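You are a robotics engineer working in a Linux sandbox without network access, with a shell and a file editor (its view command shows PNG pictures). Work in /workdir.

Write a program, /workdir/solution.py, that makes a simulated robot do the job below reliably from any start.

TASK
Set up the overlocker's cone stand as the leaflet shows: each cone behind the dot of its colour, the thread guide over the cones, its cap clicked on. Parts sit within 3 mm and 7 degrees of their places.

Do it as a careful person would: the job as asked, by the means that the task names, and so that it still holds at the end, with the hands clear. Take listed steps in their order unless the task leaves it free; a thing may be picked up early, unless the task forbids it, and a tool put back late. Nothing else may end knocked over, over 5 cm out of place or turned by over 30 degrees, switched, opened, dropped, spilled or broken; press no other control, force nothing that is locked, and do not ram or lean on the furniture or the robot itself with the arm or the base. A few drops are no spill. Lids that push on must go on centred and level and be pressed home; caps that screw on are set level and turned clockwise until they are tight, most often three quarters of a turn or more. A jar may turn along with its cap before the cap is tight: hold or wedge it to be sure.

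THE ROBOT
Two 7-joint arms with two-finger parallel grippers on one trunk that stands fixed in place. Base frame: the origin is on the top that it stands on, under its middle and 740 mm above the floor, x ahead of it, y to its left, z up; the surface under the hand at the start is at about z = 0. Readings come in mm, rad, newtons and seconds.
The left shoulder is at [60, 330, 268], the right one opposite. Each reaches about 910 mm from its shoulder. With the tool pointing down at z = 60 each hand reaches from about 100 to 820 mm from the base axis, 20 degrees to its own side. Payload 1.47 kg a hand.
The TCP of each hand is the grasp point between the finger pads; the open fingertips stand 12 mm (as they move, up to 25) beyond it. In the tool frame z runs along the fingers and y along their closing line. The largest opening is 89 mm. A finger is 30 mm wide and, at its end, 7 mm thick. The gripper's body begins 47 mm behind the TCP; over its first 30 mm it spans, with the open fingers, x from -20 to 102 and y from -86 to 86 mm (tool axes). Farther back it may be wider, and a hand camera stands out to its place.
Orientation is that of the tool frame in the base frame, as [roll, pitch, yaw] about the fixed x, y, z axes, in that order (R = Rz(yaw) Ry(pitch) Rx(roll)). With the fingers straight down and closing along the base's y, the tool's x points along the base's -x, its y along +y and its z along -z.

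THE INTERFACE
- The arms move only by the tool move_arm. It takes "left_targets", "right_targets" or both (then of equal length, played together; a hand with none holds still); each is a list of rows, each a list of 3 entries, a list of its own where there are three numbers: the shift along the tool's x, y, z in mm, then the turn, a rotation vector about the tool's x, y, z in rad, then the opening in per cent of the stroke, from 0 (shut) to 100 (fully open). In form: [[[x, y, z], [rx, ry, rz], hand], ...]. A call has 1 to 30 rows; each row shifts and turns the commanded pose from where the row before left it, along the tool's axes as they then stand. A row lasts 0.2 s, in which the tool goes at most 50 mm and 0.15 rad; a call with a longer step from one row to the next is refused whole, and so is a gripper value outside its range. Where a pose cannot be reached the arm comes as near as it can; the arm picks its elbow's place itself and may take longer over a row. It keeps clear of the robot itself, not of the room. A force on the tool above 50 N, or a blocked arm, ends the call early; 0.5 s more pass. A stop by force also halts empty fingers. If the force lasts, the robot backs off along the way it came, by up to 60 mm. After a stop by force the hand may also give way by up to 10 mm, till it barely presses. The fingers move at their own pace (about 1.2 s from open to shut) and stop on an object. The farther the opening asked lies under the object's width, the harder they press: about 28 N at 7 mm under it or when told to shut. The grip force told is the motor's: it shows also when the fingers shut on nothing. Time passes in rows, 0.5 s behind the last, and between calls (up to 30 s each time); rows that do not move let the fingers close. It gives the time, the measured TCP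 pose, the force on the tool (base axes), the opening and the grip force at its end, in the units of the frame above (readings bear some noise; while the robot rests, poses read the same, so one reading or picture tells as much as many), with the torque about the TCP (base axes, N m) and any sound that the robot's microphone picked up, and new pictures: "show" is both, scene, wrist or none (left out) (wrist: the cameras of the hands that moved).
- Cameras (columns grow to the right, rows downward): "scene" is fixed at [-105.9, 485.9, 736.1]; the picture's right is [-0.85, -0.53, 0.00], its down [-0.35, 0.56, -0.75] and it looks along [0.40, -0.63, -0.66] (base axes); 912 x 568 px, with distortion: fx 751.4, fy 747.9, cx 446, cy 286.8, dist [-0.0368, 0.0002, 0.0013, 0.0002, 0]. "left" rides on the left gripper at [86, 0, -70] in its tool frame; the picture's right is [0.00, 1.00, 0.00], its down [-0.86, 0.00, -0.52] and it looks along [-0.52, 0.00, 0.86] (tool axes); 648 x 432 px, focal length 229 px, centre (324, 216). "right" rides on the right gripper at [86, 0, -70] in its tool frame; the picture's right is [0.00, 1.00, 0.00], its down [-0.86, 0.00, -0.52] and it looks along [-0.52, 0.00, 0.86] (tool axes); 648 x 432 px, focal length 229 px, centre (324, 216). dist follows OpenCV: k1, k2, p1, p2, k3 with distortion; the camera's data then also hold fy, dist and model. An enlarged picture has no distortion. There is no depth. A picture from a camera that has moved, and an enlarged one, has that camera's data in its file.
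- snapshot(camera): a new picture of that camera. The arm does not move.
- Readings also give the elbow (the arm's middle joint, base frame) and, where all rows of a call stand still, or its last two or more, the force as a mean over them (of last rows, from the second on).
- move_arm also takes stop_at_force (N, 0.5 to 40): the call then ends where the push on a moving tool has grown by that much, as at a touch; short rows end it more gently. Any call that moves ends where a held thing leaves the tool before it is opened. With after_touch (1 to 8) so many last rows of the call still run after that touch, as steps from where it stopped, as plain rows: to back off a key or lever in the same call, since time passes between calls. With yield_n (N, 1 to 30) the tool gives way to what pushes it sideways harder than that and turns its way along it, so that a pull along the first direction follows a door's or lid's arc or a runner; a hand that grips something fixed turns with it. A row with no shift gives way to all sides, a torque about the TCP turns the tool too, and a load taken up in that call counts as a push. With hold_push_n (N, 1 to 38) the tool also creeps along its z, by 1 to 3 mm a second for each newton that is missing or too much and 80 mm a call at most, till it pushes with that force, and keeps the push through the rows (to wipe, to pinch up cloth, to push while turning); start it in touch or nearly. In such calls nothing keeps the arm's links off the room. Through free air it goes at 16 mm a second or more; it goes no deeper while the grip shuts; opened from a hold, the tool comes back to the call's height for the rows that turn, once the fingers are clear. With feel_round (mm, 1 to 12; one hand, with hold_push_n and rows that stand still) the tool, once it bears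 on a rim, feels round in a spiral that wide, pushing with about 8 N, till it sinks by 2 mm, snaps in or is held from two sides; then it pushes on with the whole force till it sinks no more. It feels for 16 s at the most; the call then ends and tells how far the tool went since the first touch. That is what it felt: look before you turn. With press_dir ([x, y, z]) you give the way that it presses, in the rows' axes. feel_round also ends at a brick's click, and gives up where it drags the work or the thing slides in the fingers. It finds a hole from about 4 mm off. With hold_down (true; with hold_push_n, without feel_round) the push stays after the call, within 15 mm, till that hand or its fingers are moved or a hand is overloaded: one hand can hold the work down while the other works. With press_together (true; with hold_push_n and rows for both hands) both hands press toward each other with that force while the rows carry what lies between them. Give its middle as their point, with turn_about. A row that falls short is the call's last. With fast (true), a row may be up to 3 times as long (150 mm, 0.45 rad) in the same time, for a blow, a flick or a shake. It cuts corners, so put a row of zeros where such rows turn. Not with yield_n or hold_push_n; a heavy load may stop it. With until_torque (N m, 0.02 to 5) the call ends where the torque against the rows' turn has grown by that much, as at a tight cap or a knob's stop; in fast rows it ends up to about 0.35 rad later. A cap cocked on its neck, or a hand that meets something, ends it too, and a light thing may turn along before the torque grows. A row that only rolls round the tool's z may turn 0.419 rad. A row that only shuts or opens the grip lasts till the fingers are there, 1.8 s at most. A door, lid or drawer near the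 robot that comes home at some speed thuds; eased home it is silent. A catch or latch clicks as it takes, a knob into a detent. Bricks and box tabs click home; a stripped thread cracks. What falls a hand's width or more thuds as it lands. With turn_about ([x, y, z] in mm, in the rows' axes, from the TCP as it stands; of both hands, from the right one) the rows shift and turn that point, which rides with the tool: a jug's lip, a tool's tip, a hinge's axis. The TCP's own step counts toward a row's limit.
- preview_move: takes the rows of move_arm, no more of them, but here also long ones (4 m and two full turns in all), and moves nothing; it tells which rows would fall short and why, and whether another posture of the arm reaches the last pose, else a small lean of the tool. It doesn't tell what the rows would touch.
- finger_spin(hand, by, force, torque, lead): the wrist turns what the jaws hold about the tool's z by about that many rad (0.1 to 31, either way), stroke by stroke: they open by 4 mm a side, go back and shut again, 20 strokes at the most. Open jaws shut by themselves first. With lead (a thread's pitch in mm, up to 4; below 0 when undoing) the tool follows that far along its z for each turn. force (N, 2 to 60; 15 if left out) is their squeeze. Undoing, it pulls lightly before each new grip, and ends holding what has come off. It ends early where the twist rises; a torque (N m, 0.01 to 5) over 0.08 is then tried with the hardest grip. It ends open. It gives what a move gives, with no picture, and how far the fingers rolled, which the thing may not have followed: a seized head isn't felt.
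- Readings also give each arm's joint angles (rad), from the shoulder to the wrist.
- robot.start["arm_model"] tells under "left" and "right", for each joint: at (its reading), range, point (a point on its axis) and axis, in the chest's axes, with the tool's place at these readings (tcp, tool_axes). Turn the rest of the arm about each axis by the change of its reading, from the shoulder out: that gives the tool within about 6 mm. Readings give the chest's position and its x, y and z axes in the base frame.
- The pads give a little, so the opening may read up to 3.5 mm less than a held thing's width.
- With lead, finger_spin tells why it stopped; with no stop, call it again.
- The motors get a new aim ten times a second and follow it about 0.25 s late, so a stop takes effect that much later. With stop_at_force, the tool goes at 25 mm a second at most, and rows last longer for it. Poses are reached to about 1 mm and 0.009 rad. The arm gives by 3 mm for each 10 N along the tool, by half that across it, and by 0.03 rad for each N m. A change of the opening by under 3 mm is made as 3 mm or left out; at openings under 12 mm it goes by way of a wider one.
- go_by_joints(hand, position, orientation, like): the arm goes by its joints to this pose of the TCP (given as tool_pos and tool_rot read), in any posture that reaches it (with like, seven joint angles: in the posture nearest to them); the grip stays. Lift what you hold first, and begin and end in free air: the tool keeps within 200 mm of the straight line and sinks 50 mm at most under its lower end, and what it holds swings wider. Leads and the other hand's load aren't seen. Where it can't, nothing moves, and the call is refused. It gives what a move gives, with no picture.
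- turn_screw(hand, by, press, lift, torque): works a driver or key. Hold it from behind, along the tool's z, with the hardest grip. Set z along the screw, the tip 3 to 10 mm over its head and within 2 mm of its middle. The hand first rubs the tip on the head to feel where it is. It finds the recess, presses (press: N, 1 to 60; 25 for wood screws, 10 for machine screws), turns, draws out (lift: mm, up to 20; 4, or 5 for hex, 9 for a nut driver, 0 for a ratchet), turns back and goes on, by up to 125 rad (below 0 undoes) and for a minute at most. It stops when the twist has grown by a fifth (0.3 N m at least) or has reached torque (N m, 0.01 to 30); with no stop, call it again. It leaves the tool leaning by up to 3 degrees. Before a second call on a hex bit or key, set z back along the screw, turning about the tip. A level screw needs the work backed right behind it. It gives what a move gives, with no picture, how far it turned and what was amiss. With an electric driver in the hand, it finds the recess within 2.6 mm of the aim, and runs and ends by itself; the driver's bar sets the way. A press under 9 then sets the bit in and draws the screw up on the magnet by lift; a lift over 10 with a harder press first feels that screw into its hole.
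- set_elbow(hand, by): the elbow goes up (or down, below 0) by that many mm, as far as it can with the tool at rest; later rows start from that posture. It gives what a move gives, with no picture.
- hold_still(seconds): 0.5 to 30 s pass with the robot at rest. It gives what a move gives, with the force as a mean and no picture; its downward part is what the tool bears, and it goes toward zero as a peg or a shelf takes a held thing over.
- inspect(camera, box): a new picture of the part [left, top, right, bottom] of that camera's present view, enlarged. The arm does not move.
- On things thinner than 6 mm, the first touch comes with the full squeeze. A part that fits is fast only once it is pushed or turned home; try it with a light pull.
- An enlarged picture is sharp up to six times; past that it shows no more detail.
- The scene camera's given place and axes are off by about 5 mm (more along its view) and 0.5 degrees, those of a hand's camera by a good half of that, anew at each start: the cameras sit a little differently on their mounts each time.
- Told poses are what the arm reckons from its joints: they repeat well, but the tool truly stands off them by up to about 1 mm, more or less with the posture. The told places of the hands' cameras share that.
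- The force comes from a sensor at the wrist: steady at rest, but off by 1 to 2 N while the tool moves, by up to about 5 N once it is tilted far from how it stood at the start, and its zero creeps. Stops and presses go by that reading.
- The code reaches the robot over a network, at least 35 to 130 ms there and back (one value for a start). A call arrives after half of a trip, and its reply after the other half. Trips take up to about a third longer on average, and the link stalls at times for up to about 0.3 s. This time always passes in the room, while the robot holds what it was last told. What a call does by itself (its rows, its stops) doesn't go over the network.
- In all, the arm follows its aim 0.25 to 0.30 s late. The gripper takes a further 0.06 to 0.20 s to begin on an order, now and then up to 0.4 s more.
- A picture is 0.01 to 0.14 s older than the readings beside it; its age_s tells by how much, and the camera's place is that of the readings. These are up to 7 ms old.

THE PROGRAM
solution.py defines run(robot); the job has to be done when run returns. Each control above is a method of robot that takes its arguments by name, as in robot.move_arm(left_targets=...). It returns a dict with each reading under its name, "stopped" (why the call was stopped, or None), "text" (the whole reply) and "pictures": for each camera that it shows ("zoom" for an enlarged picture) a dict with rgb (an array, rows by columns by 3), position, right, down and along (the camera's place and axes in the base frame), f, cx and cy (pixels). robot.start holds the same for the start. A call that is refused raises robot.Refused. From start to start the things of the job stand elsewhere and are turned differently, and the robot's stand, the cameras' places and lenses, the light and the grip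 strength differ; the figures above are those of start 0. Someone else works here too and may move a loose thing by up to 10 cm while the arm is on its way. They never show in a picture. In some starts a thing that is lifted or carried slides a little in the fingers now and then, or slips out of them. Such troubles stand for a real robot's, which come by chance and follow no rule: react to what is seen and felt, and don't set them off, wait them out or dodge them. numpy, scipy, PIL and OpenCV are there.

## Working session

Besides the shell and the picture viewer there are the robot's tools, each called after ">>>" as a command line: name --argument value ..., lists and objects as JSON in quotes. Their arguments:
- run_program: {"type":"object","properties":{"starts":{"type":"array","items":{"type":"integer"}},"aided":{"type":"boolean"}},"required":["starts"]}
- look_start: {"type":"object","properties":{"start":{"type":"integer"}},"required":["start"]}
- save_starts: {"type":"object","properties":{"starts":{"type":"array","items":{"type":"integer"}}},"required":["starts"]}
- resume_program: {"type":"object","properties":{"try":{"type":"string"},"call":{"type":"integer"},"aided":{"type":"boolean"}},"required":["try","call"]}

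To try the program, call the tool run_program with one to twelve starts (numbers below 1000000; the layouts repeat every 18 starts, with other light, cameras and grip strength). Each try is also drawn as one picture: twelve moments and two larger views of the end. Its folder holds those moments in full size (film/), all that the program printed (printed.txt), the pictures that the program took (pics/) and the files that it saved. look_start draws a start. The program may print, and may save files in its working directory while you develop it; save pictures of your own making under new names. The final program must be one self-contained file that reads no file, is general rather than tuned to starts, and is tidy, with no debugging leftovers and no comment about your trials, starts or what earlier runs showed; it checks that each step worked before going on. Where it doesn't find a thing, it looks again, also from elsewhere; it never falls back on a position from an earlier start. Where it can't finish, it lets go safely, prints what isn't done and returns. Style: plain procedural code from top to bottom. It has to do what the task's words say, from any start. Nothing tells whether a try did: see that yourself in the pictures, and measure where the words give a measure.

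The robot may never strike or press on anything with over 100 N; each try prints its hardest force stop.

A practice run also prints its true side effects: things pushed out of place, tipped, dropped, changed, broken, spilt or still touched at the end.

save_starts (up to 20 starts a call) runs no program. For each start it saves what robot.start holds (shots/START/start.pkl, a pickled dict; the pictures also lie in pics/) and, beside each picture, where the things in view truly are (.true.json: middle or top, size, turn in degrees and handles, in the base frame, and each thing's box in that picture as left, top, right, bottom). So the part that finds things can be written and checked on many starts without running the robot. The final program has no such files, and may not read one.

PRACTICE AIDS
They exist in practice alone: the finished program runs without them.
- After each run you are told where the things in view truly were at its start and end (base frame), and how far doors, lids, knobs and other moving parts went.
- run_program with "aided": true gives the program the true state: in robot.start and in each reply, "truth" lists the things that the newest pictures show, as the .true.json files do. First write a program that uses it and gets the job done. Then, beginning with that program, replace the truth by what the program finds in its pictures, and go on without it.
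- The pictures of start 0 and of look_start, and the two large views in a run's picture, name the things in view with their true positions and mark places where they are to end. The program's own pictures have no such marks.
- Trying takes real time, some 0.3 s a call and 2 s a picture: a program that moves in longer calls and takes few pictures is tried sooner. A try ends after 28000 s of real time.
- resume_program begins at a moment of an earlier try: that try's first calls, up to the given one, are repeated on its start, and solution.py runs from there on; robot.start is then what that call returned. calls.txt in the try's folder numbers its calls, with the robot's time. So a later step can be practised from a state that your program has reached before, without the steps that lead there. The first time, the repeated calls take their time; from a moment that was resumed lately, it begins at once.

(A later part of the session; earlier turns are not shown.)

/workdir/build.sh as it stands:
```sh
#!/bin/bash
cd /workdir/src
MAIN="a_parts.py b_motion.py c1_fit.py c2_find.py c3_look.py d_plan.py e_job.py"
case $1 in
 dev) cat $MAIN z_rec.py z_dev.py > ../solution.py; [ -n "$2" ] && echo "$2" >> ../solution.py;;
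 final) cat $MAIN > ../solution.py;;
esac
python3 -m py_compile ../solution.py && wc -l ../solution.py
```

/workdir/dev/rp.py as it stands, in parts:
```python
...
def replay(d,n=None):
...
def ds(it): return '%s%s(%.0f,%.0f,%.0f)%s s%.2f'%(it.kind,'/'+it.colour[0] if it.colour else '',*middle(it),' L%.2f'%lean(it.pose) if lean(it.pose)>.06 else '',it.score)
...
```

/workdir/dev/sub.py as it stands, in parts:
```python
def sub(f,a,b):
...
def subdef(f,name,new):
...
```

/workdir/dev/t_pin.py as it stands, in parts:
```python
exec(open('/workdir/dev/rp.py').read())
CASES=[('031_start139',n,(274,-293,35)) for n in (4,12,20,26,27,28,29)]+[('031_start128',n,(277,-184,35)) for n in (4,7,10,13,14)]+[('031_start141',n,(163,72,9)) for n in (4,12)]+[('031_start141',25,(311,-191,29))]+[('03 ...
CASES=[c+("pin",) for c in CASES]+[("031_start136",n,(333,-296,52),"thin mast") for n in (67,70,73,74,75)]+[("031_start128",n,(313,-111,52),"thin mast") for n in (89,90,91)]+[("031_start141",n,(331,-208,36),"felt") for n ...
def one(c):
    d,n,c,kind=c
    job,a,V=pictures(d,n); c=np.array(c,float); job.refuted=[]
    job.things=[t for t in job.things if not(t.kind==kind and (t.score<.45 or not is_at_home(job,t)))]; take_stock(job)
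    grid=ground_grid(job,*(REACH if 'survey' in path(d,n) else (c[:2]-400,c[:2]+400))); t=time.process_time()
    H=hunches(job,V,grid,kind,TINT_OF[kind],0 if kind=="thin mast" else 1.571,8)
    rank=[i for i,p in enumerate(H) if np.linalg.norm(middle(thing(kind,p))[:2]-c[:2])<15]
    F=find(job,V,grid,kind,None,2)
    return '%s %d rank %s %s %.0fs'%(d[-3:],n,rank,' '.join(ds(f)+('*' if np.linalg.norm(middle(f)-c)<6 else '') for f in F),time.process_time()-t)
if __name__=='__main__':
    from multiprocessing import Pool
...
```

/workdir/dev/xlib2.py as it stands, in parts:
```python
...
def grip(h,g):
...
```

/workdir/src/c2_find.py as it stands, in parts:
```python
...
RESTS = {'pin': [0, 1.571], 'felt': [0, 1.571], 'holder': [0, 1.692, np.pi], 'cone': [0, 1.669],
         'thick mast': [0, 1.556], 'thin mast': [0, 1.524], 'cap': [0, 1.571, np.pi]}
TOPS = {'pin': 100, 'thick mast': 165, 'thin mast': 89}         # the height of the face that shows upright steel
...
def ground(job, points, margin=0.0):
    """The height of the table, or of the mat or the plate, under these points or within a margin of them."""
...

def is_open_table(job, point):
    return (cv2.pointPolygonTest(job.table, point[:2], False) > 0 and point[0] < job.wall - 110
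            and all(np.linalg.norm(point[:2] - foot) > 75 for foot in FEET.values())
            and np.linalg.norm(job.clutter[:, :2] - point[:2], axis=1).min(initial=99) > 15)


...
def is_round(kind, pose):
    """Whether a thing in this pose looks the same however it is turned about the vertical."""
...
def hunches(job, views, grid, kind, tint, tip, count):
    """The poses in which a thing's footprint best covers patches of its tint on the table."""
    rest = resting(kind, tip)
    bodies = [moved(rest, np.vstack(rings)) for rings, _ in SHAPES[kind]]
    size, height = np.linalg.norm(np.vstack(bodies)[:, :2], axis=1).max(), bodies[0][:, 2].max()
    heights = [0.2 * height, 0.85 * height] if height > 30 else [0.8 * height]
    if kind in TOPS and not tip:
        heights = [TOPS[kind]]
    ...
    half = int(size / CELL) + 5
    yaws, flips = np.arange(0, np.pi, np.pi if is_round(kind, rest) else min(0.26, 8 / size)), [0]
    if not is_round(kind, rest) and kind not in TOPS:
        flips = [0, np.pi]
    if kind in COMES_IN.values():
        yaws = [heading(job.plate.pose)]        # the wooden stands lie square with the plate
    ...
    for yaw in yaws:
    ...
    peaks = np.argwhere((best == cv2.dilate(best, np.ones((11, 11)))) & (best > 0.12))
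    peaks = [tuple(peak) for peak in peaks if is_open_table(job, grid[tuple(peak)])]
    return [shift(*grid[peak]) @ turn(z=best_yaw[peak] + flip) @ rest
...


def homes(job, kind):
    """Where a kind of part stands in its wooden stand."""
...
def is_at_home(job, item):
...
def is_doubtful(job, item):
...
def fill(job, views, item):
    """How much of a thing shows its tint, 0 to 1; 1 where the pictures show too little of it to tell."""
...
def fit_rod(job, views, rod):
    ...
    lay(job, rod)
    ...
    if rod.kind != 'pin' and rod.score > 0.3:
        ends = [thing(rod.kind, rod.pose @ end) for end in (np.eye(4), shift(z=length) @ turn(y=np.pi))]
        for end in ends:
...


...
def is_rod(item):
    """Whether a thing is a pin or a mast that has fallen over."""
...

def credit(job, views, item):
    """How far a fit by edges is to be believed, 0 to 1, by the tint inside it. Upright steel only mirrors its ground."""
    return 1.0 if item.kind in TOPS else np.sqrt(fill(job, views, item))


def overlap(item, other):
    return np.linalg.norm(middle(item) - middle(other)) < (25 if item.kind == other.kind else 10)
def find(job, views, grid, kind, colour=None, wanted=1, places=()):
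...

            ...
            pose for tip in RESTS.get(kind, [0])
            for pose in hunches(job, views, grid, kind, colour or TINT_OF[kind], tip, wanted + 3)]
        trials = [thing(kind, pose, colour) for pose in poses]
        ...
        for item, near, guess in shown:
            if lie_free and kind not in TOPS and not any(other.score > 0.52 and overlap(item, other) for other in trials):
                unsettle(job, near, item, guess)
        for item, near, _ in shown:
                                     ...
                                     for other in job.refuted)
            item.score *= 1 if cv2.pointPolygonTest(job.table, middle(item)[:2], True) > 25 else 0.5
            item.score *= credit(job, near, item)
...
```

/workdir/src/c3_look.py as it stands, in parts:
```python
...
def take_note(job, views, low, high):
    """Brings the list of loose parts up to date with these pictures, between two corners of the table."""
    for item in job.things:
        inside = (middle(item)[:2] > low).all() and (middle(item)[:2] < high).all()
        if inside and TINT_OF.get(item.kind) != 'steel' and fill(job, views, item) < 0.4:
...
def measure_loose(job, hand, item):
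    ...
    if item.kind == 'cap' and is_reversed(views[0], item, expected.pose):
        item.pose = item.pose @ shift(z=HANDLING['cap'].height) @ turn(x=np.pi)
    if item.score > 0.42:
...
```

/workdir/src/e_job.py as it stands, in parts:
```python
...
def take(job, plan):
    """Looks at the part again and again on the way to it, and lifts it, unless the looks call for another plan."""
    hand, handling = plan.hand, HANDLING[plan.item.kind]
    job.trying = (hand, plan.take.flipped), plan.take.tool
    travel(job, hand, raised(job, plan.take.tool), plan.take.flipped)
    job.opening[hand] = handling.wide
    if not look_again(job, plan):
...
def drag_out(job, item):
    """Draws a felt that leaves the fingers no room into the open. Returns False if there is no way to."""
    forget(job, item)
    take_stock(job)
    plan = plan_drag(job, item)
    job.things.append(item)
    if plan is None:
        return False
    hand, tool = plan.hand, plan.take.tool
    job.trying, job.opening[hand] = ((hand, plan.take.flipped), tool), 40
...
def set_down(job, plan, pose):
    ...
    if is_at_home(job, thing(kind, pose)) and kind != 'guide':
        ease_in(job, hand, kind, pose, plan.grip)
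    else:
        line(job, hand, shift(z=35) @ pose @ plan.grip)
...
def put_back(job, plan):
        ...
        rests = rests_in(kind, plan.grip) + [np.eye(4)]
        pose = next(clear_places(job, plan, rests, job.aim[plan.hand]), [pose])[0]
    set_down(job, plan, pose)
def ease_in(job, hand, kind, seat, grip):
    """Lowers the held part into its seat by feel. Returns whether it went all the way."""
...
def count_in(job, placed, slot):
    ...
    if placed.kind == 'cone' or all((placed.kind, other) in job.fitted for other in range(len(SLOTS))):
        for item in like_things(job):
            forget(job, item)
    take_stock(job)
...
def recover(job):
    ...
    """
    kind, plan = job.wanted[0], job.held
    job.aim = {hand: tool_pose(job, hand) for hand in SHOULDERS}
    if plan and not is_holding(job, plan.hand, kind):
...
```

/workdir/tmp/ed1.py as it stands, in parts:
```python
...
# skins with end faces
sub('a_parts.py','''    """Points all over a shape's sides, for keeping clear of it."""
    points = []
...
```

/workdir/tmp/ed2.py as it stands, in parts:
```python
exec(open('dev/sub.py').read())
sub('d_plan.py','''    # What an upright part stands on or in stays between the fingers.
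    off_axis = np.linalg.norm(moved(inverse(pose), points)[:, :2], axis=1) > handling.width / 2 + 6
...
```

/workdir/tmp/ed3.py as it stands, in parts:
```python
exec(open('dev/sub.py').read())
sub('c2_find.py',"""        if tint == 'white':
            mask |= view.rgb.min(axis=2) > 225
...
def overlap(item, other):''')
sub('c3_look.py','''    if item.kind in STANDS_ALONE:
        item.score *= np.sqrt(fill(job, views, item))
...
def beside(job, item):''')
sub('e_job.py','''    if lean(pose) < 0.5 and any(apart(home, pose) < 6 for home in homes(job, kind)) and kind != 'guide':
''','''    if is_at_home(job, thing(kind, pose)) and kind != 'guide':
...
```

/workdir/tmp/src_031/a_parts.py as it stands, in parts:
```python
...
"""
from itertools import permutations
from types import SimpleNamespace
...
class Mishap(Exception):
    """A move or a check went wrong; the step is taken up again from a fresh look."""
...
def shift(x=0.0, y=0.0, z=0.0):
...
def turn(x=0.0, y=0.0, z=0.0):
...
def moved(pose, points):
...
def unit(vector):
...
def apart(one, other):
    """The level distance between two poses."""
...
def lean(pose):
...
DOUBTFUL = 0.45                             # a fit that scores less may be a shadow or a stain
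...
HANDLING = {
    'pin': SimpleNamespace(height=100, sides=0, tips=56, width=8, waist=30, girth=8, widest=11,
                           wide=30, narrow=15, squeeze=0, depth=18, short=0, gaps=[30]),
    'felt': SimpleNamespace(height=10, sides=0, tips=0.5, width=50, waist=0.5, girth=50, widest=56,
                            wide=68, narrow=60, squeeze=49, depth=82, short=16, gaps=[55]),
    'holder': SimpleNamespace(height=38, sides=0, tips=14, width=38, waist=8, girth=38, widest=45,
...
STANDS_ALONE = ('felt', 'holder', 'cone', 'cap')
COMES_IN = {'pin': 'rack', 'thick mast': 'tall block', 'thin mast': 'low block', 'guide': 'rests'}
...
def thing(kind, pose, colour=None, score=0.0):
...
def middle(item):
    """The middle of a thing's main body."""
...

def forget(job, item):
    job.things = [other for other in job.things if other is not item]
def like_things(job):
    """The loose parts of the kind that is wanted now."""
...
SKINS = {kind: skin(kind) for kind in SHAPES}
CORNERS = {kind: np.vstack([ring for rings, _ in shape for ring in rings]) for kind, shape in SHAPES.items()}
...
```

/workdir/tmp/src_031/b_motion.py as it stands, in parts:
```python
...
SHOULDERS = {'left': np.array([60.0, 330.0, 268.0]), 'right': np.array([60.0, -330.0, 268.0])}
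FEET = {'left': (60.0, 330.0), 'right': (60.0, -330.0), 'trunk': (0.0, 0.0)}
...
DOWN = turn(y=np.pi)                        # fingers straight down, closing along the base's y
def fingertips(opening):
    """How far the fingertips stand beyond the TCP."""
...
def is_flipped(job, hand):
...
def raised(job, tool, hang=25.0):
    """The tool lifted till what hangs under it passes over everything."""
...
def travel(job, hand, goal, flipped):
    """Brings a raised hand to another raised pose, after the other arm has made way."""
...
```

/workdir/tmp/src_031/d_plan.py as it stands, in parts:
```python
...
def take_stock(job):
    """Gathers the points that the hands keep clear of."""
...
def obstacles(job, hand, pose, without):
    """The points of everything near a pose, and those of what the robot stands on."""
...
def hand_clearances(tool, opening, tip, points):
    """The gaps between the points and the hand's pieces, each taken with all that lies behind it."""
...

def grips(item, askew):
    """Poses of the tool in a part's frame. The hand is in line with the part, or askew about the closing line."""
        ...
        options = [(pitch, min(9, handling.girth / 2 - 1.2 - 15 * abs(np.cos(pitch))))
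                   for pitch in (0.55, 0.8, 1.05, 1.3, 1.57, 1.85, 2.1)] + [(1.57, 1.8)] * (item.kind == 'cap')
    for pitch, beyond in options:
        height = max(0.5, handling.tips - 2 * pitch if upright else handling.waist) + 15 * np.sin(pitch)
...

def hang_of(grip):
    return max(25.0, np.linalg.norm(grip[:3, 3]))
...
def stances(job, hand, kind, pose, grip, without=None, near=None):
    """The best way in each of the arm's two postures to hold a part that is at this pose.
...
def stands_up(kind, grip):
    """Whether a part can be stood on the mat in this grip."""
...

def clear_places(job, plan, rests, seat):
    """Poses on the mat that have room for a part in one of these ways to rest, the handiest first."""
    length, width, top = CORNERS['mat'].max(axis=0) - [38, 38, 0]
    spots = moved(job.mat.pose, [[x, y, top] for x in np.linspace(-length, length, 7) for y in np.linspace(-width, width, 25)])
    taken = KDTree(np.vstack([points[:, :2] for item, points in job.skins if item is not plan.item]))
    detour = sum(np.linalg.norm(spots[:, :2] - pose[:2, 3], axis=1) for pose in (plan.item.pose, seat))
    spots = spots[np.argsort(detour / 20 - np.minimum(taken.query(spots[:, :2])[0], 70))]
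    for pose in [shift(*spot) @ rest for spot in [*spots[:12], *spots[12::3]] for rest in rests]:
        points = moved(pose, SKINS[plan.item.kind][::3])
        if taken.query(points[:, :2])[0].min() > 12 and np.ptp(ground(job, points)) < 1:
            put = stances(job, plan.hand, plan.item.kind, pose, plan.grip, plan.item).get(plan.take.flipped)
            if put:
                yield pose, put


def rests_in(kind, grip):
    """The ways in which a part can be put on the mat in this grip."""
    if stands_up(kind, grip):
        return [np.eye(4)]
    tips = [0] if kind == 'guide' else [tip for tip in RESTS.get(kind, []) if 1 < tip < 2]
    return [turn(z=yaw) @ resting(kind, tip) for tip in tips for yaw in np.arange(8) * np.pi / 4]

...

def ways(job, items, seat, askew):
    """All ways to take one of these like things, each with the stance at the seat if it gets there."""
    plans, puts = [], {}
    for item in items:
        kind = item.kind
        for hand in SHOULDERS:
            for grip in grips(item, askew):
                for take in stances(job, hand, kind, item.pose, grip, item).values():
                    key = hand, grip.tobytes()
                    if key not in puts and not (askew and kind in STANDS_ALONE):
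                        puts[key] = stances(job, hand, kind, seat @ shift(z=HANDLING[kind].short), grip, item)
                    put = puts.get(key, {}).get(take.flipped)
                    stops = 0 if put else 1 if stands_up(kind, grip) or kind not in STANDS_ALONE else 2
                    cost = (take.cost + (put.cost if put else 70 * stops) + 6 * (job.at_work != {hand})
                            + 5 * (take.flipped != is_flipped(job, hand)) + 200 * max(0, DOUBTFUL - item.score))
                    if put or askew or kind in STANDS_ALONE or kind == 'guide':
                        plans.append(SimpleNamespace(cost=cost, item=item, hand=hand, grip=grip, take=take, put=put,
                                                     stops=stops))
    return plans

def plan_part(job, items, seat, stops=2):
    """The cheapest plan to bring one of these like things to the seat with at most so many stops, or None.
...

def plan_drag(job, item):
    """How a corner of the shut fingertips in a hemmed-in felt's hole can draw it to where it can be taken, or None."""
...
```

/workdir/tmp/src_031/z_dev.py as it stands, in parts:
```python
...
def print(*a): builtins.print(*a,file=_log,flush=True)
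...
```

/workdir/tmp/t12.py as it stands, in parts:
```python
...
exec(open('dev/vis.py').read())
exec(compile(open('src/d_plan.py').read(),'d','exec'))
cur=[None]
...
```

```bash
cd /workdir && export OMP_NUM_THREADS=1 OPENBLAS_NUM_THREADS=1 && python3 - <<'E'
exec(open('dev/sub.py').read())
subdef('c2_find.py','is_open_table','''def room_at(job, point):
    """How far a point is inside the part of the table where loose things can be."""
    return min(cv2.pointPolygonTest(job.table, point[:2], True), job.wall - 110 - point[0],
               np.linalg.norm(list(FEET.values()) - point[:2], axis=1).min() - 75,
               np.linalg.norm(job.clutter[:, :2] - point[:2], axis=1).min(initial=999) - 5)
''')
sub('c2_find.py',"if is_open_table(job, grid[tuple(peak)])]","if room_at(job, grid[tuple(peak)]) > 0]")
sub('c2_find.py',"item.score *= 1 if cv2.pointPolygonTest(job.table, middle(item)[:2], True) > 25 else 0.5","item.score *= 1 if room_at(job, middle(item)) > (50 if is_rod(item) else 10) else 0.5")
E
cat dev/t2.py | head -40; cat dev/mock.py | head -80
```

```text
exec(open('/workdir/dev/rp.py').read())
d=sys.argv[1]; ims=[]
for n in map(int,sys.argv[2:]):
    job,a,V,out=replay(d,n); name=path(d,n).split('/')[-1]
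    plan=a[0]; v=V[0]
    held=thing(plan.item.kind,tool_pose(job,plan.hand)@inverse(plan.grip))
    im=cv2.resize(v.rgb[...,::-1],None,fx=1,fy=1)
    im=draw(v,[held],[],im,(0,255,255))
    if 'seat' in name: im=draw(v,[i for i in job.built if i.kind!='mat'],job.built[1:]+[held],im,(0,0,255))
    ims.append(label(im,name[:-4]))
    print(name,v.f,held.pose[:3,3],rv(held.pose),job.seat[:3,3],rv(job.seat),tool_pose(job,plan.hand)[:3,3],rv(tool_pose(job,plan.hand)@DOWN))
sheet(ims,2,1.2)
"""kinematic mock with stubbed vision: mock.py START [cover KIND N]"""
import sys,os,pickle,json,time,numpy as np
from scipy.spatial.transform import Rotation as Ro
for f in 'a_parts b_motion c1_fit c2_find c3_look d_plan e_job'.split(): exec(compile(open(f'/workdir/src/{f}.py').read(),f,'exec'),globals())
np.set_printoptions(precision=1,suppress=True,linewidth=200)
NAMES={'spool pin':'pin','felt cushion':'felt','cone holder':'holder'}
def start_of(i):
    s=pickle.load(open(f'/workdir/shots/{i}/start.pkl','rb'))
    s['truth']=sum([json.load(open(f'/workdir/shots/{i}/pics/000_{c}.true.json'))['things'] for c in ('scene','left','right')],[]); return s
class R:
    Refused=KeyError
    def __init__(x,s): x.start=s; x.cur=dict(s,stopped=None,text=''); x.job=None
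    def go_by_joints(x,hand,position,orientation,like):
        x.cur=dict(x.cur,**{hand+'_tool_pos':position,hand+'_tool_rot':orientation,hand+'_joint angles':like}); return x.cur
    def move_arm(x,**k):
        h='left' if 'left_targets' in k else 'right'; p=np.array(x.cur[h+'_tool_pos']); M=Ro.from_euler('xyz',x.cur[h+'_tool_rot']).as_matrix()
        assert len(k[h+'_targets'])<=30
        for d,r,o in k[h+'_targets']:
            assert np.linalg.norm(d)<=50 and np.linalg.norm(r)<=.15 and 0<=o<=100
            p=p+M@d; M=M@Ro.from_rotvec(r).as_matrix()
        json.dumps(k)
        x.cur=dict(x.cur,**{h+'_tool_pos':list(p),h+'_tool_rot':list(Ro.from_matrix(M).as_euler('xyz')),h+'_grip_width':max(o*.892,HANDLING[x.job.wanted[0]].width if x.job.wanted else 0),h+'_gripper_force':20,'heard':'snap'}); return x.cur
    def hold_still(x,**k): return x.cur
    def preview_move(x,**k): return {'text':'every row is in reach'}
def get_bearings(job):
    job.robot.job=job; truth=job.robot.start['truth']; pins=[t['centre'] for t in truth if t['name']=='spool pin']
    x=pins[0][0]; y=[p[1] for p in pins]; y0=min((0,50,100,150,200,300),key=lambda d:sum(min(abs(v-d-17-52*k) for k in range(4)) for v in y))
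    job.plate=thing('plate',shift(x+25,y0-200,9)); job.mat=thing('mat',shift(x+100.8,y0-200,0)); job.dots=COLOURS
    job.built+=[job.mat,job.plate,thing('rack',shift(x,y0+95,9)),thing('tall block',shift(x+175,y0-35,9)),thing('low block',shift(x+125,y0-355,9)),thing('rests',shift(x+205,y0-200,9))]
    job.clutter=np.array([[x+288+d,y0+v,30+2*d] for d in range(0,60,15) for v in range(-400,1,15)],float)
    job.things+=[thing('thick mast',shift(x+175,y0-35,9)),thing('thin mast',shift(x+125,y0-355,9)),thing('guide',shift(x+205,y0-200,21)),thing('cap',shift(x+190,y0-560,9))]+[thing('pin',shift(x,y0+17+52*k,9)) for k in range(4)]
    for t in truth:
        k=NAMES.get(t['name'],'cone' if 'overlock cone' in t['name'] else None)
        if k and k!='pin':
            o=thing(k,shift(*t['centre'])@shift(z=-HANDLING[k].height/2),t['name'].split()[0] if k=='cone' else None)
            if not any(p.kind==k and apart(p.pose,o.pose)<10 for p in job.things): job.things.append(o)
    for k,c,n in PARTS:
        for j in range(n-sum((t.kind,t.colour)==(k,c) for t in job.things)): job.things.append(thing(k,shift(x+160,y0-480+j*60+(k=='holder')*520,9),c))
    job.wall=job.plate.pose[0,3]+481
    for t in job.things: t.score=.6
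    take_stock(job)
look_again=measure_loose=sits=lambda *a:True
measure_grip=measure_seat=look_around=survey=lambda *a:None
_take=take
def show(plan): return ' '.join(map(str,(plan.item.kind,middle(plan.item),'L%.1f h%.1f'%(lean(plan.item.pose),heading(plan.item.pose)),plan.hand,'cost %.0f'%plan.cost,'flip',plan.take.flipped,'put' if plan.put else 'stop %s L%.1f'%(plan.stop[:3,3],lean(plan.stop)),'toollean %.2f pitch %.2f'%(np.pi-lean(plan.take.tool),np.arctan2(-plan.grip[0,2],-plan.grip[2,2])))))
def take(job,plan):
    if len(sys.argv)<3: print(' take',show(plan))
    return _take(job,plan)
_fit=fit_part; TM=[]
def fit_part(job,kind,slot):
    if len(sys.argv)>2 and kind in sys.argv[2].split(',') and slot==(2 if kind in('pin','holder','cone','felt') else 0):
        rng=np.random.default_rng(1); col=job.dots[slot] if kind=='cone' else None; seat=seat_of(job,kind,slot); job.barred=[]
        it=[t for t in job.things if (t.kind,t.colour)==(kind,col)][0]; keep=it.pose; res=[]
        while len(res)<int(sys.argv[3]):
            p=np.array([job.plate.pose[0,3]+rng.uniform(-160,230),job.plate.pose[1,3]+rng.uniform(-450,450),0]); p[2]=ground(job,p[None])[0]
            tip=rng.choice([t for t in RESTS.get(kind,[0]) if t>1] or [0]); it.pose=shift(*p)@turn(z=rng.uniform(0,6.3))@resting(kind,tip); take_stock(job)
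            P=moved(it.pose,SKINS[kind]); O=np.vstack([q for i,q in job.skins if i is not it]+[COLUMN*[62,62,1]+[60,y,0] for y in(330,-330)])[::3]
            if np.linalg.norm(P[::4,None,:2]-O[:,:2],axis=2).min()<4 or np.ptp(ground(job,P))>0 or min(radius(h,it.pose) for h in SHOULDERS)<70: continue
            t=time.time(); take_stock(job); plan=plan_part(job,[it],seat); res.append("none" if not plan else plan.stops); TM.append(time.time()-t)
            if not plan or len(sys.argv)>4: print('  %.1fs'%(time.time()-t),show(plan) if plan else ('NONE',kind,middle(it),'L%.1f h%.1f'%(lean(it.pose),heading(it.pose)),'gap %.0f'%np.linalg.norm(P[::4,None,:2]-O[:,:2],axis=2).min()))
        print(kind,{k:res.count(k) for k in set(res)},"tmax %.0f"%max(TM)); it.pose=keep
    if sys.argv[2:3]==['plate'] and (kind,slot)==('felt',2):
        rng=np.random.default_rng(2); seat=job.seat=seat_of(job,kind,slot); job.barred=[]; it=[t for t in job.things if t.kind==kind][0]; res=[]; forget(job,it); take_stock(job)
        while len(res)<int(sys.argv[3]):
            x,y=rng.uniform(-45,35),rng.uniform(-40,150)
            if min(np.hypot(x,y-s) for s in SLOTS)<31.5 or np.hypot(max(0,36-x),max(0,abs(y)-18))<27.5: continue
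            it.pose=job.plate.pose@shift(x,y,22); land(job,it); t=time.time(); plan=plan_part(job,[it],seat); d=None if plan else plan_drag(job,it)
            res.append('take%d'%plan.stops if plan else 'drag' if d else 'none')
            if not plan: print('%.0f %.0f z%.0f'%(x,y,it.pose[2,3]),res[-1],(d.hand,d.way,round(d.cost),round(np.pi-lean(d.take.tool),2)) if d else '','%.1fs'%(time.time()-t))
        print({k:res.count(k) for k in set(res)}); sys.exit()
    return _fit(job,kind,slot)
t=time.time(); run(R(start_of(int(sys.argv[1])))); print('%.0fs'%(time.time()-t))
```

```bash
cd /workdir && export OMP_NUM_THREADS=1 OPENBLAS_NUM_THREADS=1 && python3 - <<'E'
exec(open('dev/sub.py').read())
subdef('d_plan.py','clear_places','''def clear_places(job, plan, rests, seat):
    """Poses that have room for a part, the handiest first: in its wooden stand, or on the mat in one of these rests."""
    kind, others = plan.item.kind, [(item, points) for item, points in job.skins if item is not plan.item]
    length, width, top = CORNERS['mat'].max(axis=0) - [38, 38, 0]
    spots = moved(job.mat.pose, [[x, y, top] for x in np.linspace(-length, length, 7) for y in np.linspace(-width, width, 25)])
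    taken = KDTree(np.vstack([points[:, :2] for _, points in others]))
    detour = sum(np.linalg.norm(spots[:, :2] - pose[:2, 3], axis=1) for pose in (plan.item.pose, seat))
    spots = spots[np.argsort(detour / 20 - np.minimum(taken.query(spots[:, :2])[0], 70))]
    poses = [home for home in homes(job, kind) if kind in TOPS and all(apart(home, item.pose) > 10 for item in job.things)]
    for pose in [shift(*spot) @ rest for spot in [*spots[:12], *spots[12::3]] for rest in rests]:
        points = moved(pose, SKINS[kind][::3])
        if taken.query(points[:, :2])[0].min() > 12 and np.ptp(ground(job, points)) < 1:
            poses.append(pose)
    for pose in poses:
        if put := stances(job, plan.hand, kind, pose, plan.grip, plan.item).get(plan.take.flipped):
            yield pose, put
''')
sub('d_plan.py',"""    tips = [0] if kind == 'guide' else [tip for tip in RESTS.get(kind, []) if 1 < tip < 2]
""","""    tips = [0] if kind == 'guide' else [tip for tip in RESTS[kind] if 1 < tip < 2 and kind != 'felt']
""")
sub('d_plan.py',"""                    if put or askew or kind in STANDS_ALONE or kind == 'guide':
                        plans.append(SimpleNamespace(cost=cost, item=item, hand=hand, grip=grip, take=take, put=put,
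                                                     stops=stops))
""","""                    plans.append(SimpleNamespace(cost=cost, item=item, hand=hand, grip=grip, take=take, put=put, stops=stops))
""")
sub('d_plan.py',"""def plan_drag(""",'''def plan_clearing(job, items):
    """A plan to set aside a loose part that keeps the hands from these things; None if that would not help."""
    def gap(other):
        return min((np.linalg.norm(middle(item) - middle(other)) for item in items), default=np.inf)

    things = job.things
    near = sorted((other for other in things if other.kind in STANDS_ALONE and 0 < gap(other) < 150), key=gap)
    job.things = [other for other in things if all(other is not neighbour for neighbour in near)]
    take_stock(job)
    helps = near and plan_part(job, items, job.seat)
    job.things = things
    take_stock(job)
    for other in near if helps else ():
        for plan in sorted(ways(job, [other], other.pose, False), key=lambda plan: plan.cost):
            for pose, _ in clear_places(job, plan, [np.eye(4)], other.pose):
                if gap(thing(other.kind, pose)) > 160:
                    plan.put, plan.stop = None, pose
                    return plan
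    return None


def plan_drag(''')
sub('c3_look.py',"""    for item in like_things(job):
        if np.linalg.norm(middle(item) - spot) < 10:""","""    for item in job.things:
        if item.kind == plan.item.kind and np.linalg.norm(middle(item) - spot) < 10:""")
sub('e_job.py',"""        ease_in(job, hand, kind, pose, plan.grip)
    else:""","""        if not ease_in(job, hand, kind, pose, plan.grip):
            raise Mishap('it does not go into its stand')
    else:""")
sub('e_job.py',"""    kind, plan = job.wanted[0], job.held
""","""    plan = job.held
    kind = plan.item.kind if plan else job.wanted[0]
""")
sub('e_job.py',"""        if plan is None:
            return any(drag_out(job, item) for item in in_the_way or items if item.kind == 'felt')
        take(job, plan)""","""        if plan is None and any(drag_out(job, item) for item in in_the_way or items if item.kind == 'felt'):
            return True
        plan = plan or plan_clearing(job, [item for item in in_the_way or items if not is_doubtful(job, item)])
        if plan is None:
            return False
        take(job, plan)""")
E
python3 - <<'E'
exec(open('dev/rp.py').read())
def show(plan): return ' '.join(map(str,(ds(plan.item),plan.hand,'cost %.0f'%plan.cost,'flip',plan.take.flipped,'put' if plan.put else 'stop %s L%.1f'%(plan.stop[:3,3],lean(plan.stop)),'toollean %.2f pitch %.2f'%(np.pi-lean(plan.take.tool),np.arctan2(-plan.grip[0,2],-plan.grip[2,2]))))) if plan else 'NONE'
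for d,n in (('031_start127',23),('031_start134',19),('031_start139',20),('031_start136',67),('031_start128',89),('031_start141',67),('031_start141',4)):
    job,a,V,out=replay(d,n); items=like_things(job); t=time.time()
    print(d,[ds(i) for i in items]); p=plan_part(job,items,job.seat); print('  ',show(p),'%.1f'%(time.time()-t))
    while not p:
        q=plan_clearing(job,items); print('   clear',show(q),'%.1f'%(time.time()-t))
        if not q: break
        q.item.pose=q.stop; take_stock(job); p=plan_part(job,items,job.seat); print('  ',show(p))
E
```

```text
031_start127 ['pin(182,173,59) s0.49', 'pin(412,-384,59) s0.33']
   pin(412,-384,59) s0.33 right cost 48 flip True put toollean 0.01 pitch -0.00 0.2
031_start134 ['pin(306,93,13) L1.57 s0.63']
   NONE 0.4
   clear cone/r(322,44,60) s0.66 right cost 5 flip False stop [ 431.6 -461.8    8.7] L0.0 toollean 0.00 pitch -0.00 1.3
   NONE
   clear cone/g(322,145,60) s0.55 right cost 3 flip False stop [ 262.9 -591.6    8.7] L0.0 toollean 0.01 pitch -0.00 2.6
   pin(306,93,13) L1.57 s0.63 right cost 41 flip False put toollean 0.52 pitch 1.05
031_start139 ['pin(233,171,58) s0.49', 'pin(630,-556,4) L1.57 s0.32', 'pin(251,-331,45) L1.85 s0.38', 'pin(274,-287,44) L1.77 s0.95']
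   pin(233,171,58) s0.49 left cost 10 flip False put toollean 0.00 pitch -0.00 0.2
031_start136 ['thin mast(347,-308,52) s0.55']
   thin mast(347,-308,52) s0.55 right cost 2 flip False put toollean 0.00 pitch -0.00 0.0
031_start128 ['thin mast(323,-95,52) s0.52']
   thin mast(323,-95,52) s0.52 left cost 5 flip False put toollean 0.00 pitch -0.00 0.0
031_start141 ['felt(330,-206,36) L1.57 s0.63']
   NONE 4.1
   clear NONE 4.1
031_start141 ['pin(233,118,59) s0.49', 'pin(232,172,58) s0.47', 'pin(231,223,59) s0.37']
   pin(233,118,59) s0.49 right cost 30 flip True put toollean 0.00 pitch -0.00 0.3
```

```bash
cd /workdir && export OMP_NUM_THREADS=1 OPENBLAS_NUM_THREADS=1 && python3 - <<'E'
exec(open('dev/sub.py').read())
sub('a_parts.py','''def forget(job, item):''','''def end_for_end(item):
    return item.pose @ shift(z=HANDLING[item.kind].height) @ turn(x=np.pi)


def forget(job, item):''')
sub('c3_look.py',"item.pose = item.pose @ shift(z=HANDLING['cap'].height) @ turn(x=np.pi)","item.pose = end_for_end(item)")
sub('c2_find.py',"ends = [thing(rod.kind, rod.pose @ end) for end in (np.eye(4), shift(z=length) @ turn(y=np.pi))]","ends = [thing(rod.kind, pose) for pose in (rod.pose, end_for_end(rod))]")
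subdef('c2_find.py','credit','''def credit(job, views, item):
    """How far a fit is to be believed, 0 to 1, by the tint inside it. Upright steel mirrors the ground, and is rare."""
    if item.kind in TOPS:
        return 1.0 if is_rod(item) or is_at_home(job, item) or item.pose[2, 3] > 40 else 0.85
    return np.sqrt(fill(job, views, item))
''')
sub('d_plan.py',"def grips(item, askew):","def grips(kind, pose, askew):")
s=open('src/d_plan.py').read(); i=s.index('def grips('); j=s.index('def hang_of')
b=s[i:j].replace('item.kind','kind').replace('item.pose','pose')
b=b.replace("""for pitch in (0.55, 0.8, 1.05, 1.3, 1.57, 1.85, 2.1)] + [(1.57, 1.8)] * (kind == 'cap')""","""for pitch in (0.55, 0.8, 1.05, 1.3, 1.57, 1.85, 2.1)]
        options += {'cap': [(1.57, 1.8)], 'felt': [(1.05, 0)]}.get(kind, [])""")
open('src/d_plan.py','w').write(s[:i]+b+s[j:])
subdef('d_plan.py','ways','''def ways(job, items, seat, askew):
    """All ways to take one of these like things, each with the stance at the seat if it gets there."""
    plans, puts = [], {}
    either_way = [(item, end_for_end(item)) for item in items if item.kind in ('pin', 'felt') and lean(item.pose) > 0.9]
    for item, pose in [(item, item.pose) for item in items] + either_way:
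        kind = item.kind
        for hand, grip in product(SHOULDERS, grips(kind, pose, askew)):
            for take in stances(job, hand, kind, pose, grip, item).values():
                key = hand, grip.tobytes()
                if key not in puts and not (askew and kind in STANDS_ALONE):
                    puts[key] = stances(job, hand, kind, seat @ shift(z=HANDLING[kind].short), grip, item)
                put = puts.get(key, {}).get(take.flipped)
                stops = 0 if put else 1 if stands_up(kind, grip) or kind not in STANDS_ALONE else 2
                cost = (take.cost + (put.cost if put else 70 * stops) + 6 * (job.at_work != {hand})
                        + 5 * (take.flipped != is_flipped(job, hand)) + 200 * max(0, DOUBTFUL - item.score))
                plans.append(SimpleNamespace(cost=cost, item=item, pose=pose, hand=hand, grip=grip, take=take, put=put,
                                             stops=stops))
    return plans
''')
sub('a_parts.py',"from itertools import permutations","from itertools import permutations, product")
sub('e_job.py',"""    job.trying = (hand, plan.take.flipped), plan.take.tool
    travel(job, hand, raised(job, plan.take.tool), plan.take.flipped)
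    job.opening[hand] = handling.wide""","""    job.trying, plan.item.pose = ((hand, plan.take.flipped), plan.take.tool), plan.pose
    travel(job, hand, raised(job, plan.take.tool), plan.take.flipped)
    job.opening[hand] = handling.wide""")
E
cat > dev/t_plan.py <<'E'
exec(open('/workdir/dev/rp.py').read())
def show(plan): return ' '.join(map(str,(ds(plan.item),plan.hand,'cost %.0f'%plan.cost,'flip',plan.take.flipped,'put' if plan.put else 'stop %s L%.1f'%(plan.stop[:3,3],lean(plan.stop)),'toollean %.2f pitch %.2f'%(np.pi-lean(plan.take.tool),np.arctan2(-plan.grip[0,2],-plan.grip[2,2]))))) if plan else 'NONE'
for arg in sys.argv[1:]:
  d,ns=arg.split(':')
  for n in map(int,ns.split(',')):
    job,a,V,out=replay(d,n); items=like_things(job); t=time.time(); job.barred=[]
    print(d,n,[ds(i) for i in items]); items=[i for i in items if lean(i.pose)>.1 or i.pose[2,3]>25] or items
    p=plan_part(job,items,job.seat); print('  ',show(p),'%.1f'%(time.time()-t))
    if not p and items and items[0].kind=='felt':
        forget(job,items[0]); take_stock(job); q=plan_drag(job,items[0]); print('   drag',q and (q.hand,q.way,q.cost)); job.things.append(items[0]); take_stock(job)
    while not p:
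        q=plan_clearing(job,items); print('   clear',show(q),'%.1f'%(time.time()-t))
        if not q: break
        q.item.pose=q.stop; take_stock(job); p=plan_part(job,items,job.seat); print('  ',show(p))
E
python3 dev/t_plan.py 031_start127:23 031_start141:67,59,4,12 031_start139:4 031_start136:9 031_start128:4,67,46
```

```text
031_start127 23 ['pin(182,173,59) s0.49', 'pin(471,-182,4) L1.57 s0.33']
   NONE 0.7
   clear NONE 0.7
031_start141 67 ['felt(330,-206,36) L1.57 s0.63']
   NONE 6.9
   drag None
   clear NONE 7.0
031_start141 59 ['felt(40,-469,5) s0.40', 'felt(307,-204,28) L0.61 s0.55']
   NONE 0.7
   drag ('left', array([30.,  0.,  0.]), np.float64(9.873608784921945))
   clear NONE 1.3
031_start141 4 ['pin(233,118,59) s0.49', 'pin(232,172,58) s0.47', 'pin(231,223,59) s0.37']
   pin(233,118,59) s0.49 right cost 30 flip True put toollean 0.00 pitch -0.00 0.3
031_start141 12 ['pin(232,172,58) s0.47', 'pin(231,223,59) s0.37', 'pin(169,75,13) L1.57 s0.53']
   pin(169,75,13) L1.57 s0.53 right cost 66 flip False put toollean 0.79 pitch -0.80 1.0
031_start139 4 ['pin(232,67,58) s0.54', 'pin(233,171,58) s0.49', 'pin(233,118,58) s0.45', 'pin(275,-293,34) L1.57 s0.82']
   pin(275,-293,34) L1.57 s0.82 right cost 46 flip False put toollean 0.77 pitch -0.80 0.9
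031_start136 9 ['pin(232,172,59) s0.51', 'pin(232,120,58) s0.50', 'pin(246,-42,30) L1.95 s0.59']
   pin(246,-42,30) L1.95 s0.59 right cost 84 flip False stop [ 228.6 -594.2   12.6] L1.6 toollean 0.15 pitch 2.10 3.4
031_start128 4 ['pin(233,268,58) s0.55', 'pin(232,217,59) s0.50', 'pin(232,318,58) s0.50', 'pin(277,-184,35) L1.57 s0.83']
   pin(277,-184,35) L1.57 s0.83 left cost 55 flip False put toollean 1.02 pitch -0.55 0.9
031_start128 67 ['felt(220,-130,36) s0.54']
   NONE 0.9
   drag ('right', array([-21.2,  21.2,   0. ]), np.float64(15.953184146205643))
   clear NONE 1.9
031_start128 46 ['felt(72,-425,5) s0.41', 'felt(258,-456,14) s0.40', 'felt(262,-125,36) s0.61', 'felt(-54,141,21) L2.44 s0.50', 'felt(-52,299,20) L2.45 s0.44']
   felt(-54,141,21) L2.44 s0.50 right cost 22 flip False put toollean 0.71 pitch -0.00 0.3
```

```bash
cd /workdir && export OMP_NUM_THREADS=1 OPENBLAS_NUM_THREADS=1 && python3 - <<'E'
exec(open('dev/sub.py').read())
sub('c2_find.py',"job.wall - 110 - point[0],","point[0] + 25, job.wall - 110 - point[0],")
s=open('src/c2_find.py').read(); i=s.index("    yaws, flips = "); j=s.index("    if kind in COMES_IN.values()")
s=s[:i]+"""    yaws = [0] if is_round(kind, rest) else np.arange(0, np.pi, min(0.26, 8 / size))
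    flips = [0] if is_round(kind, rest) or kind in (*TOPS, 'felt') else [0, np.pi]
"""+s[j:]
open('src/c2_find.py','w').write(s)
sub('c2_find.py',"""            if lie_free and kind not in TOPS and not any(other.score > 0.52 and overlap(item, other) for other in trials):
""","""            may_lean = lie_free and kind not in TOPS and (kind != 'felt' or lean(guess) < 0.9)
            if may_lean and not any(other.score > 0.52 and overlap(item, other) for other in trials):
""")
E
python3 - <<'E'
exec(open('dev/rp.py').read())
_f=find
def find(job,views,grid,kind,*a):
    r=_f(job,views,grid,kind,*a); print(kind,a[:2],[ds(i) for i in r],[ds(thing(kind,p)) for p in hunches(job,views,grid,kind,'steel',1.571,6)]); return r
job,a,V,out=replay('031_start141',4)
print([ds(i) for i in job.things])
job,a,V,out=replay('031_start127',23); p=plan_part(job,like_things(job)[:1],job.seat); print(p and (p.hand,p.cost,p.stop))
E
```

```text
pin (None, 1) [] ['pin(555,-301,4) L1.57 s0.00', 'pin(528,-235,4) L1.57 s0.00', 'pin(-21,332,4) L1.57 s0.00', 'pin(531,-166,4) L1.57 s0.00', 'pin(165,71,4) L1.57 s0.00', 'pin(576,-280,4) L1.57 s0.00']
['cone/r(323,95,60) s0.47', 'cone/b(402,214,60) s0.60', 'cone/g(322,195,60) s0.48', 'cone/y(422,95,60) s0.52', 'holder(332,-365,28) s0.67', 'holder(418,-470,28) s0.65', 'holder(361,-554,28) s0.58', 'holder(423,-363,28) s0.56', 'guide(388,-149,26) s0.55', 'felt(332,-451,14) s0.65', 'felt(272,-534,14) s0.63', 'felt(240,-363,14) s0.48', 'felt(40,-469,5) s0.40', 'thick mast(407,15,76) s0.51', 'thin mast(356,-303,51) s0.45', 'pin(233,118,59) s0.49', 'pin(232,172,58) s0.47', 'pin(231,223,59) s0.37', 'cap(424,-539,19) s0.56']
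pin (None, 2) ['pin(182,173,59) s0.49', 'pin(471,-182,4) L1.57 s0.33'] ['pin(468,-211,4) L1.57 s0.00', 'pin(552,2,4) L1.57 s0.00', 'pin(492,-415,4) L1.57 s0.00', 'pin(-15,-349,4) L1.57 s0.00', 'pin(-24,-481,4) L1.57 s0.00', 'pin(0,-454,4) L1.57 s0.00']
('left', np.float64(77.87061248723525), array([[ -1. ,  -0. ,   0. , 182.5],
       [  0. ,  -1. ,  -0. , 122.3],
       [  0. ,  -0. ,   1. ,   8.7],
       [  0. ,   0. ,   0. ,   1. ]]))
```

```bash
cd /workdir && export OMP_NUM_THREADS=1 OPENBLAS_NUM_THREADS=1 && python3 - <<'E'
exec(open('dev/sub.py').read())
sub('c2_find.py',".min(initial=999) - 5)",".min(initial=999) - 12)")
sub('c2_find.py',"tip, wanted + 3)]","tip, wanted + (7 if kind in TOPS and tip else 3))]")
sub('c2_find.py',"(50 if is_rod(item) else 10)","(45 if is_rod(item) else 5)")
E
sed -i 's/F=find(job,V,grid,kind,None,2)/F=find(job,V,grid,kind,None,1)/' dev/t_pin.py; python3 dev/t_pin.py | cut -c1-90 | paste - - | column -t -s$'\t'; grep -n "def is_rod" -A3 src/c2_find.py
```

```text
330:def is_rod(item):
331-    """Whether a thing is a pin or a mast that has fallen over."""
332-    return item.kind in TOPS and lean(item.pose) > 0.9
333-bash: column: command not found
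```

```bash
cd /workdir && export OMP_NUM_THREADS=1 OPENBLAS_NUM_THREADS=1 && python3 dev/t_pin.py | cut -c1-90 | paste - - 
```

```text
139 4 rank [0] pin(275,-292,34) L1.57 s0.82* 2s	139 12 rank [] pin(276,-288,34) L1.57 s0.66* 2s
139 20 rank [0] pin(275,-289,34) L1.57 s0.94* 2s	139 26 rank [0] pin(275,-298,34) L1.57 s0.85* 2s
139 27 rank [0] pin(274,-289,34) L1.57 s0.70* 3s	139 28 rank [0] pin(276,-293,34) L1.57 s0.67* 3s
139 29 rank [0] pin(275,-295,34) L1.57 s0.87* 2s	128 4 rank [0] pin(277,-184,34) L1.55 s0.83* 2s
128 7 rank [0] pin(275,-180,35) L1.57 s0.86* 2s	128 10 rank [1] pin(276,-183,35) L1.57 s0.81* 2s
128 13 rank [] pin(278,-183,35) L1.57 s0.58* 3s	128 14 rank [] pin(277,-179,35) L1.57 s0.68* 2s
141 4 rank [1] pin(161,71,9) L1.68 s0.64* 1s	141 12 rank [1] pin(162,75,9) L1.68 s0.63* 2s
141 25 rank [0] pin(309,-190,27) L1.86 s0.70* 1s	136 9 rank [0] pin(245,-46,33) L2.01 s0.59 2s
136 17 rank [0] pin(248,-41,30) L1.94 s0.65* 1s	132 4 rank [0] pin(253,-8,35) L1.57 s0.94* 2s
134 19 rank [0] pin(305,93,13) L1.57 s0.64* 2s	134 20 rank [0] pin(305,93,13) L1.57 s0.77* 3s
134 21 rank [0] pin(301,94,13) L1.57 s0.62 3s	134 22 rank [0] pin(305,93,13) L1.57 s0.69* 2s
134 23 rank [0] pin(303,93,13) L1.57 s0.68* 3s	136 67 rank [] thin mast(347,-308,52) s0.47 2s
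136 70 rank [] thin mast(346,-308,52) s0.46 2s	136 73 rank [] thin mast(347,-309,52) s0.44 2s
136 74 rank [] thin mast(346,-309,52) s0.45 5s	136 75 rank [] thin mast(347,-307,52) s0.46 4s
128 89 rank [] thin mast(323,-95,52) s0.44 2s	128 90 rank [] thin mast(303,-99,35) L1.91 s0.36 5s
128 91 rank []  3s	141 67 rank [0] felt(330,-206,36) L1.57 s0.60* 7s
141 68 rank [0, 1] felt(330,-206,36) L1.56 s0.58* 11s	141 69 rank [0] felt(332,-206,36) L1.57 s0.46* 6s
```

```bash
cd /workdir && export OMP_NUM_THREADS=1 OPENBLAS_NUM_THREADS=1 && python3 - <<'E'
exec(open('dev/sub.py').read())
s=open('src/d_plan.py').read()
s=s.rstrip('\n')+'''


def plan_topple(job, item):
    """How the shut fingertips can push over a felt that stands on its edge, toward its more open side, or None."""
    points, _ = obstacles(job, 'left', item.pose, item)
    options = []
    for way in np.outer([50, -50], unit(item.pose[:3, 2] * [1, 1, 0])):
        room = np.linalg.norm(points[:, :2] - (middle(item) + 0.7 * way)[:2], axis=1).min(initial=50)
        start = shift(*middle(item) - way / 2 + [0, 0, 22])
        options += [SimpleNamespace(cost=stance.cost - room, hand=hand, take=stance, way=way) for hand in SHOULDERS
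                    for stance in stances(job, hand, 'fingertips', start, DOWN @ shift(z=-fingertips(0)), item).values()
                    if hand_clearances(shift(*way) @ stance.tool, 0, fingertips(0), points).min() > 3]
    return min(options, key=lambda option: option.cost, default=None)
'''
open('src/d_plan.py','w').write(s)
sub('e_job.py',"    plan = plan_drag(job, item)\n","    plan = plan_topple(job, item) if lean(item.pose) > 1.2 else plan_drag(job, item)\n")
sub('e_job.py','"""Draws a felt that leaves the fingers no room into the open.','"""Draws or tips a felt that leaves the fingers no room into the open.')
E
sed -i 's/q=plan_drag(job,items\[0\])/q=(plan_topple if lean(items[0].pose)>1.2 else plan_drag)(job,items[0])/' dev/t_plan.py; python3 dev/t_plan.py 031_start141:67; for s in 1 9; do python3 dev/mock.py $s | tail -4; done; python3 - <<'E'
exec(open('dev/rp.py').read())
for d in ('030_start109','030_start117','031_start141'):
    t=time.time(); job,a,V,out=replay(d,1); print(d,'%.0fs'%(time.time()-t),' '.join(ds(i) for i in job.things))
E
grep -h get_bearings runs/030_start109/log.txt | cut -c1-700
```

```text
031_start141 67 ['felt(330,-206,36) L1.57 s0.60']
   NONE 6.0
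   drag ('left', array([50.,  1., -0.]), np.float64(-6.676299709857567))
   clear NONE 6.2
 take guide [ 337. -200.   26.] L0.0 h-0.0 right cost 14 flip False put toollean 0.00 pitch 0.00
 take cap [ 372. -560.   19.] L0.0 h-0.0 right cost 3 flip False put toollean 0.00 pitch -0.00
The cone stand is set up.
8s
 take guide [ 387. -200.   26.] L0.0 h-0.0 right cost 14 flip False put toollean 0.00 pitch 0.00
 take cap [ 422. -560.   19.] L0.0 h-0.0 right cost 3 flip False put toollean 0.00 pitch -0.00
The cone stand is set up.
7s
  v001 get_bearings [74s] +cone/r(273,45,60) s0.56 +cone/b(382,143,60) s0.56 +cone/g(271,145,60) s0.53 +cone/y(373,46,60) s0.57 +holder(277,-619,28) s0.67 +holder(282,-414,28) s0.64 +holder(413,-512,28) s0.64 +holder(391,-382,28) s0.60 +guide(336,-199,27) s0.54 +felt(171,-638,12) L0.26 s0.63 +felt(315,-513,14) s0.60 +felt(191,-501,14) s0.59 +thick mast(358,-35,76) s0.55 +thin mast(307,-354,52) s0.42 +pin(181,68,59) s0.48 +pin(181,16,59) s0.44 +pin(182,122,57) s0.43 +pin(181,171,58) s0.38 +cap(388,-655,12) L1.57 s0.55 BUILT mat(282,-199,4) s0.23 plate(200,-199,20) s0.40 rack(182,95,19) s0.49 tall block(358,-35,23) s0.53 low block(306,-353,21) s0.49 rests(386,-199,16) s0.00 ('red', 'blue', 'grTraceback (most recent call last):
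  File "<stdin>", line 3, in <module>
  File "<string>", line 30, in replay
  File "c3_look", line 149, in get_bearings
  File "c2_find", line 356, in find
  File "c2_find", line 162, in hunches
  File "c2_find", line 122, in room_at
TypeError: unsupported operand type(s) for -: 'NoneType' and 'int'
```

```bash
cd /workdir && export OMP_NUM_THREADS=1 OPENBLAS_NUM_THREADS=1 && cat >> dev/rp.py <<'E'
_restore2=restore
def restore(f):
    name,job,a=_restore2(f)
    if name=='get_bearings': job.wall=np.inf
    return name,job,a
E
cat > dev/t_gb.py <<'E'
exec(open('/workdir/dev/rp.py').read())
def one(d):
    t=time.process_time(); job,a,V,out=replay(d,1)
    from collections import Counter
    c=Counter(i.kind for i in job.things); exp=dict(cone=4,holder=4,felt=4,pin=4,guide=1,cap=1); exp['thick mast']=exp['thin mast']=1
    return '%s %.0fs missing %s weak/odd: %s'%(d,time.process_time()-t,{k:v-c[k] for k,v in exp.items() if v!=c[k]},' '.join(ds(i) for i in job.things if i.score<.4 or lean(i.pose)>.5 or i.kind in TOPS and not is_at_home(job,i)))
if __name__=='__main__':
    from multiprocessing import Pool
    with Pool(3) as p:
        for r in p.map(one,sys.argv[1:],1): print(r)
E
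time python3 dev/t_gb.py $(ls runs | grep '^03[01]_')
```

```text
030_start108 74s missing {'felt': 2} weak/odd: 
030_start109 69s missing {'felt': 1} weak/odd: pin(181,171,58) s0.38 cap(388,-655,12) L1.57 s0.57
030_start111 78s missing {} weak/odd: pin(235,169,59) s0.37 pin(233,16,59) s0.36 cap(408,-649,15) L0.53 s0.45
030_start113 59s missing {} weak/odd: 
030_start115 60s missing {} weak/odd: cap(427,-647,12) L1.57 s0.45
030_start117 72s missing {} weak/odd: cap(404,-578,19) s0.40
030_start120 61s missing {'felt': 1} weak/odd: cone/y(440,56,60) s0.36 thick mast(407,-37,77) s0.38 pin(234,115,59) s0.37
030_start125 47s missing {} weak/odd: 
031_start127 58s missing {'felt': 1} weak/odd: thick mast(356,-35,77) s0.39 pin(182,173,59) s0.38 cap(388,-655,12) L1.57 s0.51
031_start128 65s missing {} weak/odd: felt(258,-456,14) s0.40
031_start130 45s missing {} weak/odd: 
031_start132 98s missing {} weak/odd: guide(387,-1,27) s0.38 thin mast(358,-155,52) s0.34
031_start134 65s missing {'felt': 1} weak/odd: 
031_start136 55s missing {} weak/odd: 
031_start139 67s missing {} weak/odd: thin mast(357,-354,52) s0.39
031_start141 66s missing {} weak/odd: felt(40,-469,5) s0.40 pin(231,223,59) s0.37
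real	8m43.823s
user	17m14.273s
sys	0m2.883s
```

```bash
cd /workdir && ./build.sh dev 'LIMIT=400; INJECT=lambda r:{("holder",int(r.integers(4)),str(r.choice(["way","seat"]))),("cone",int(r.integers(4)),str(r.choice(["way","way","seat"]))),(str(r.choice(["thick mast","thin mast","guide","cap"])),0,str(r.choice(["way","way","seat"])))}'
```

```text
1985 ../solution.py
```

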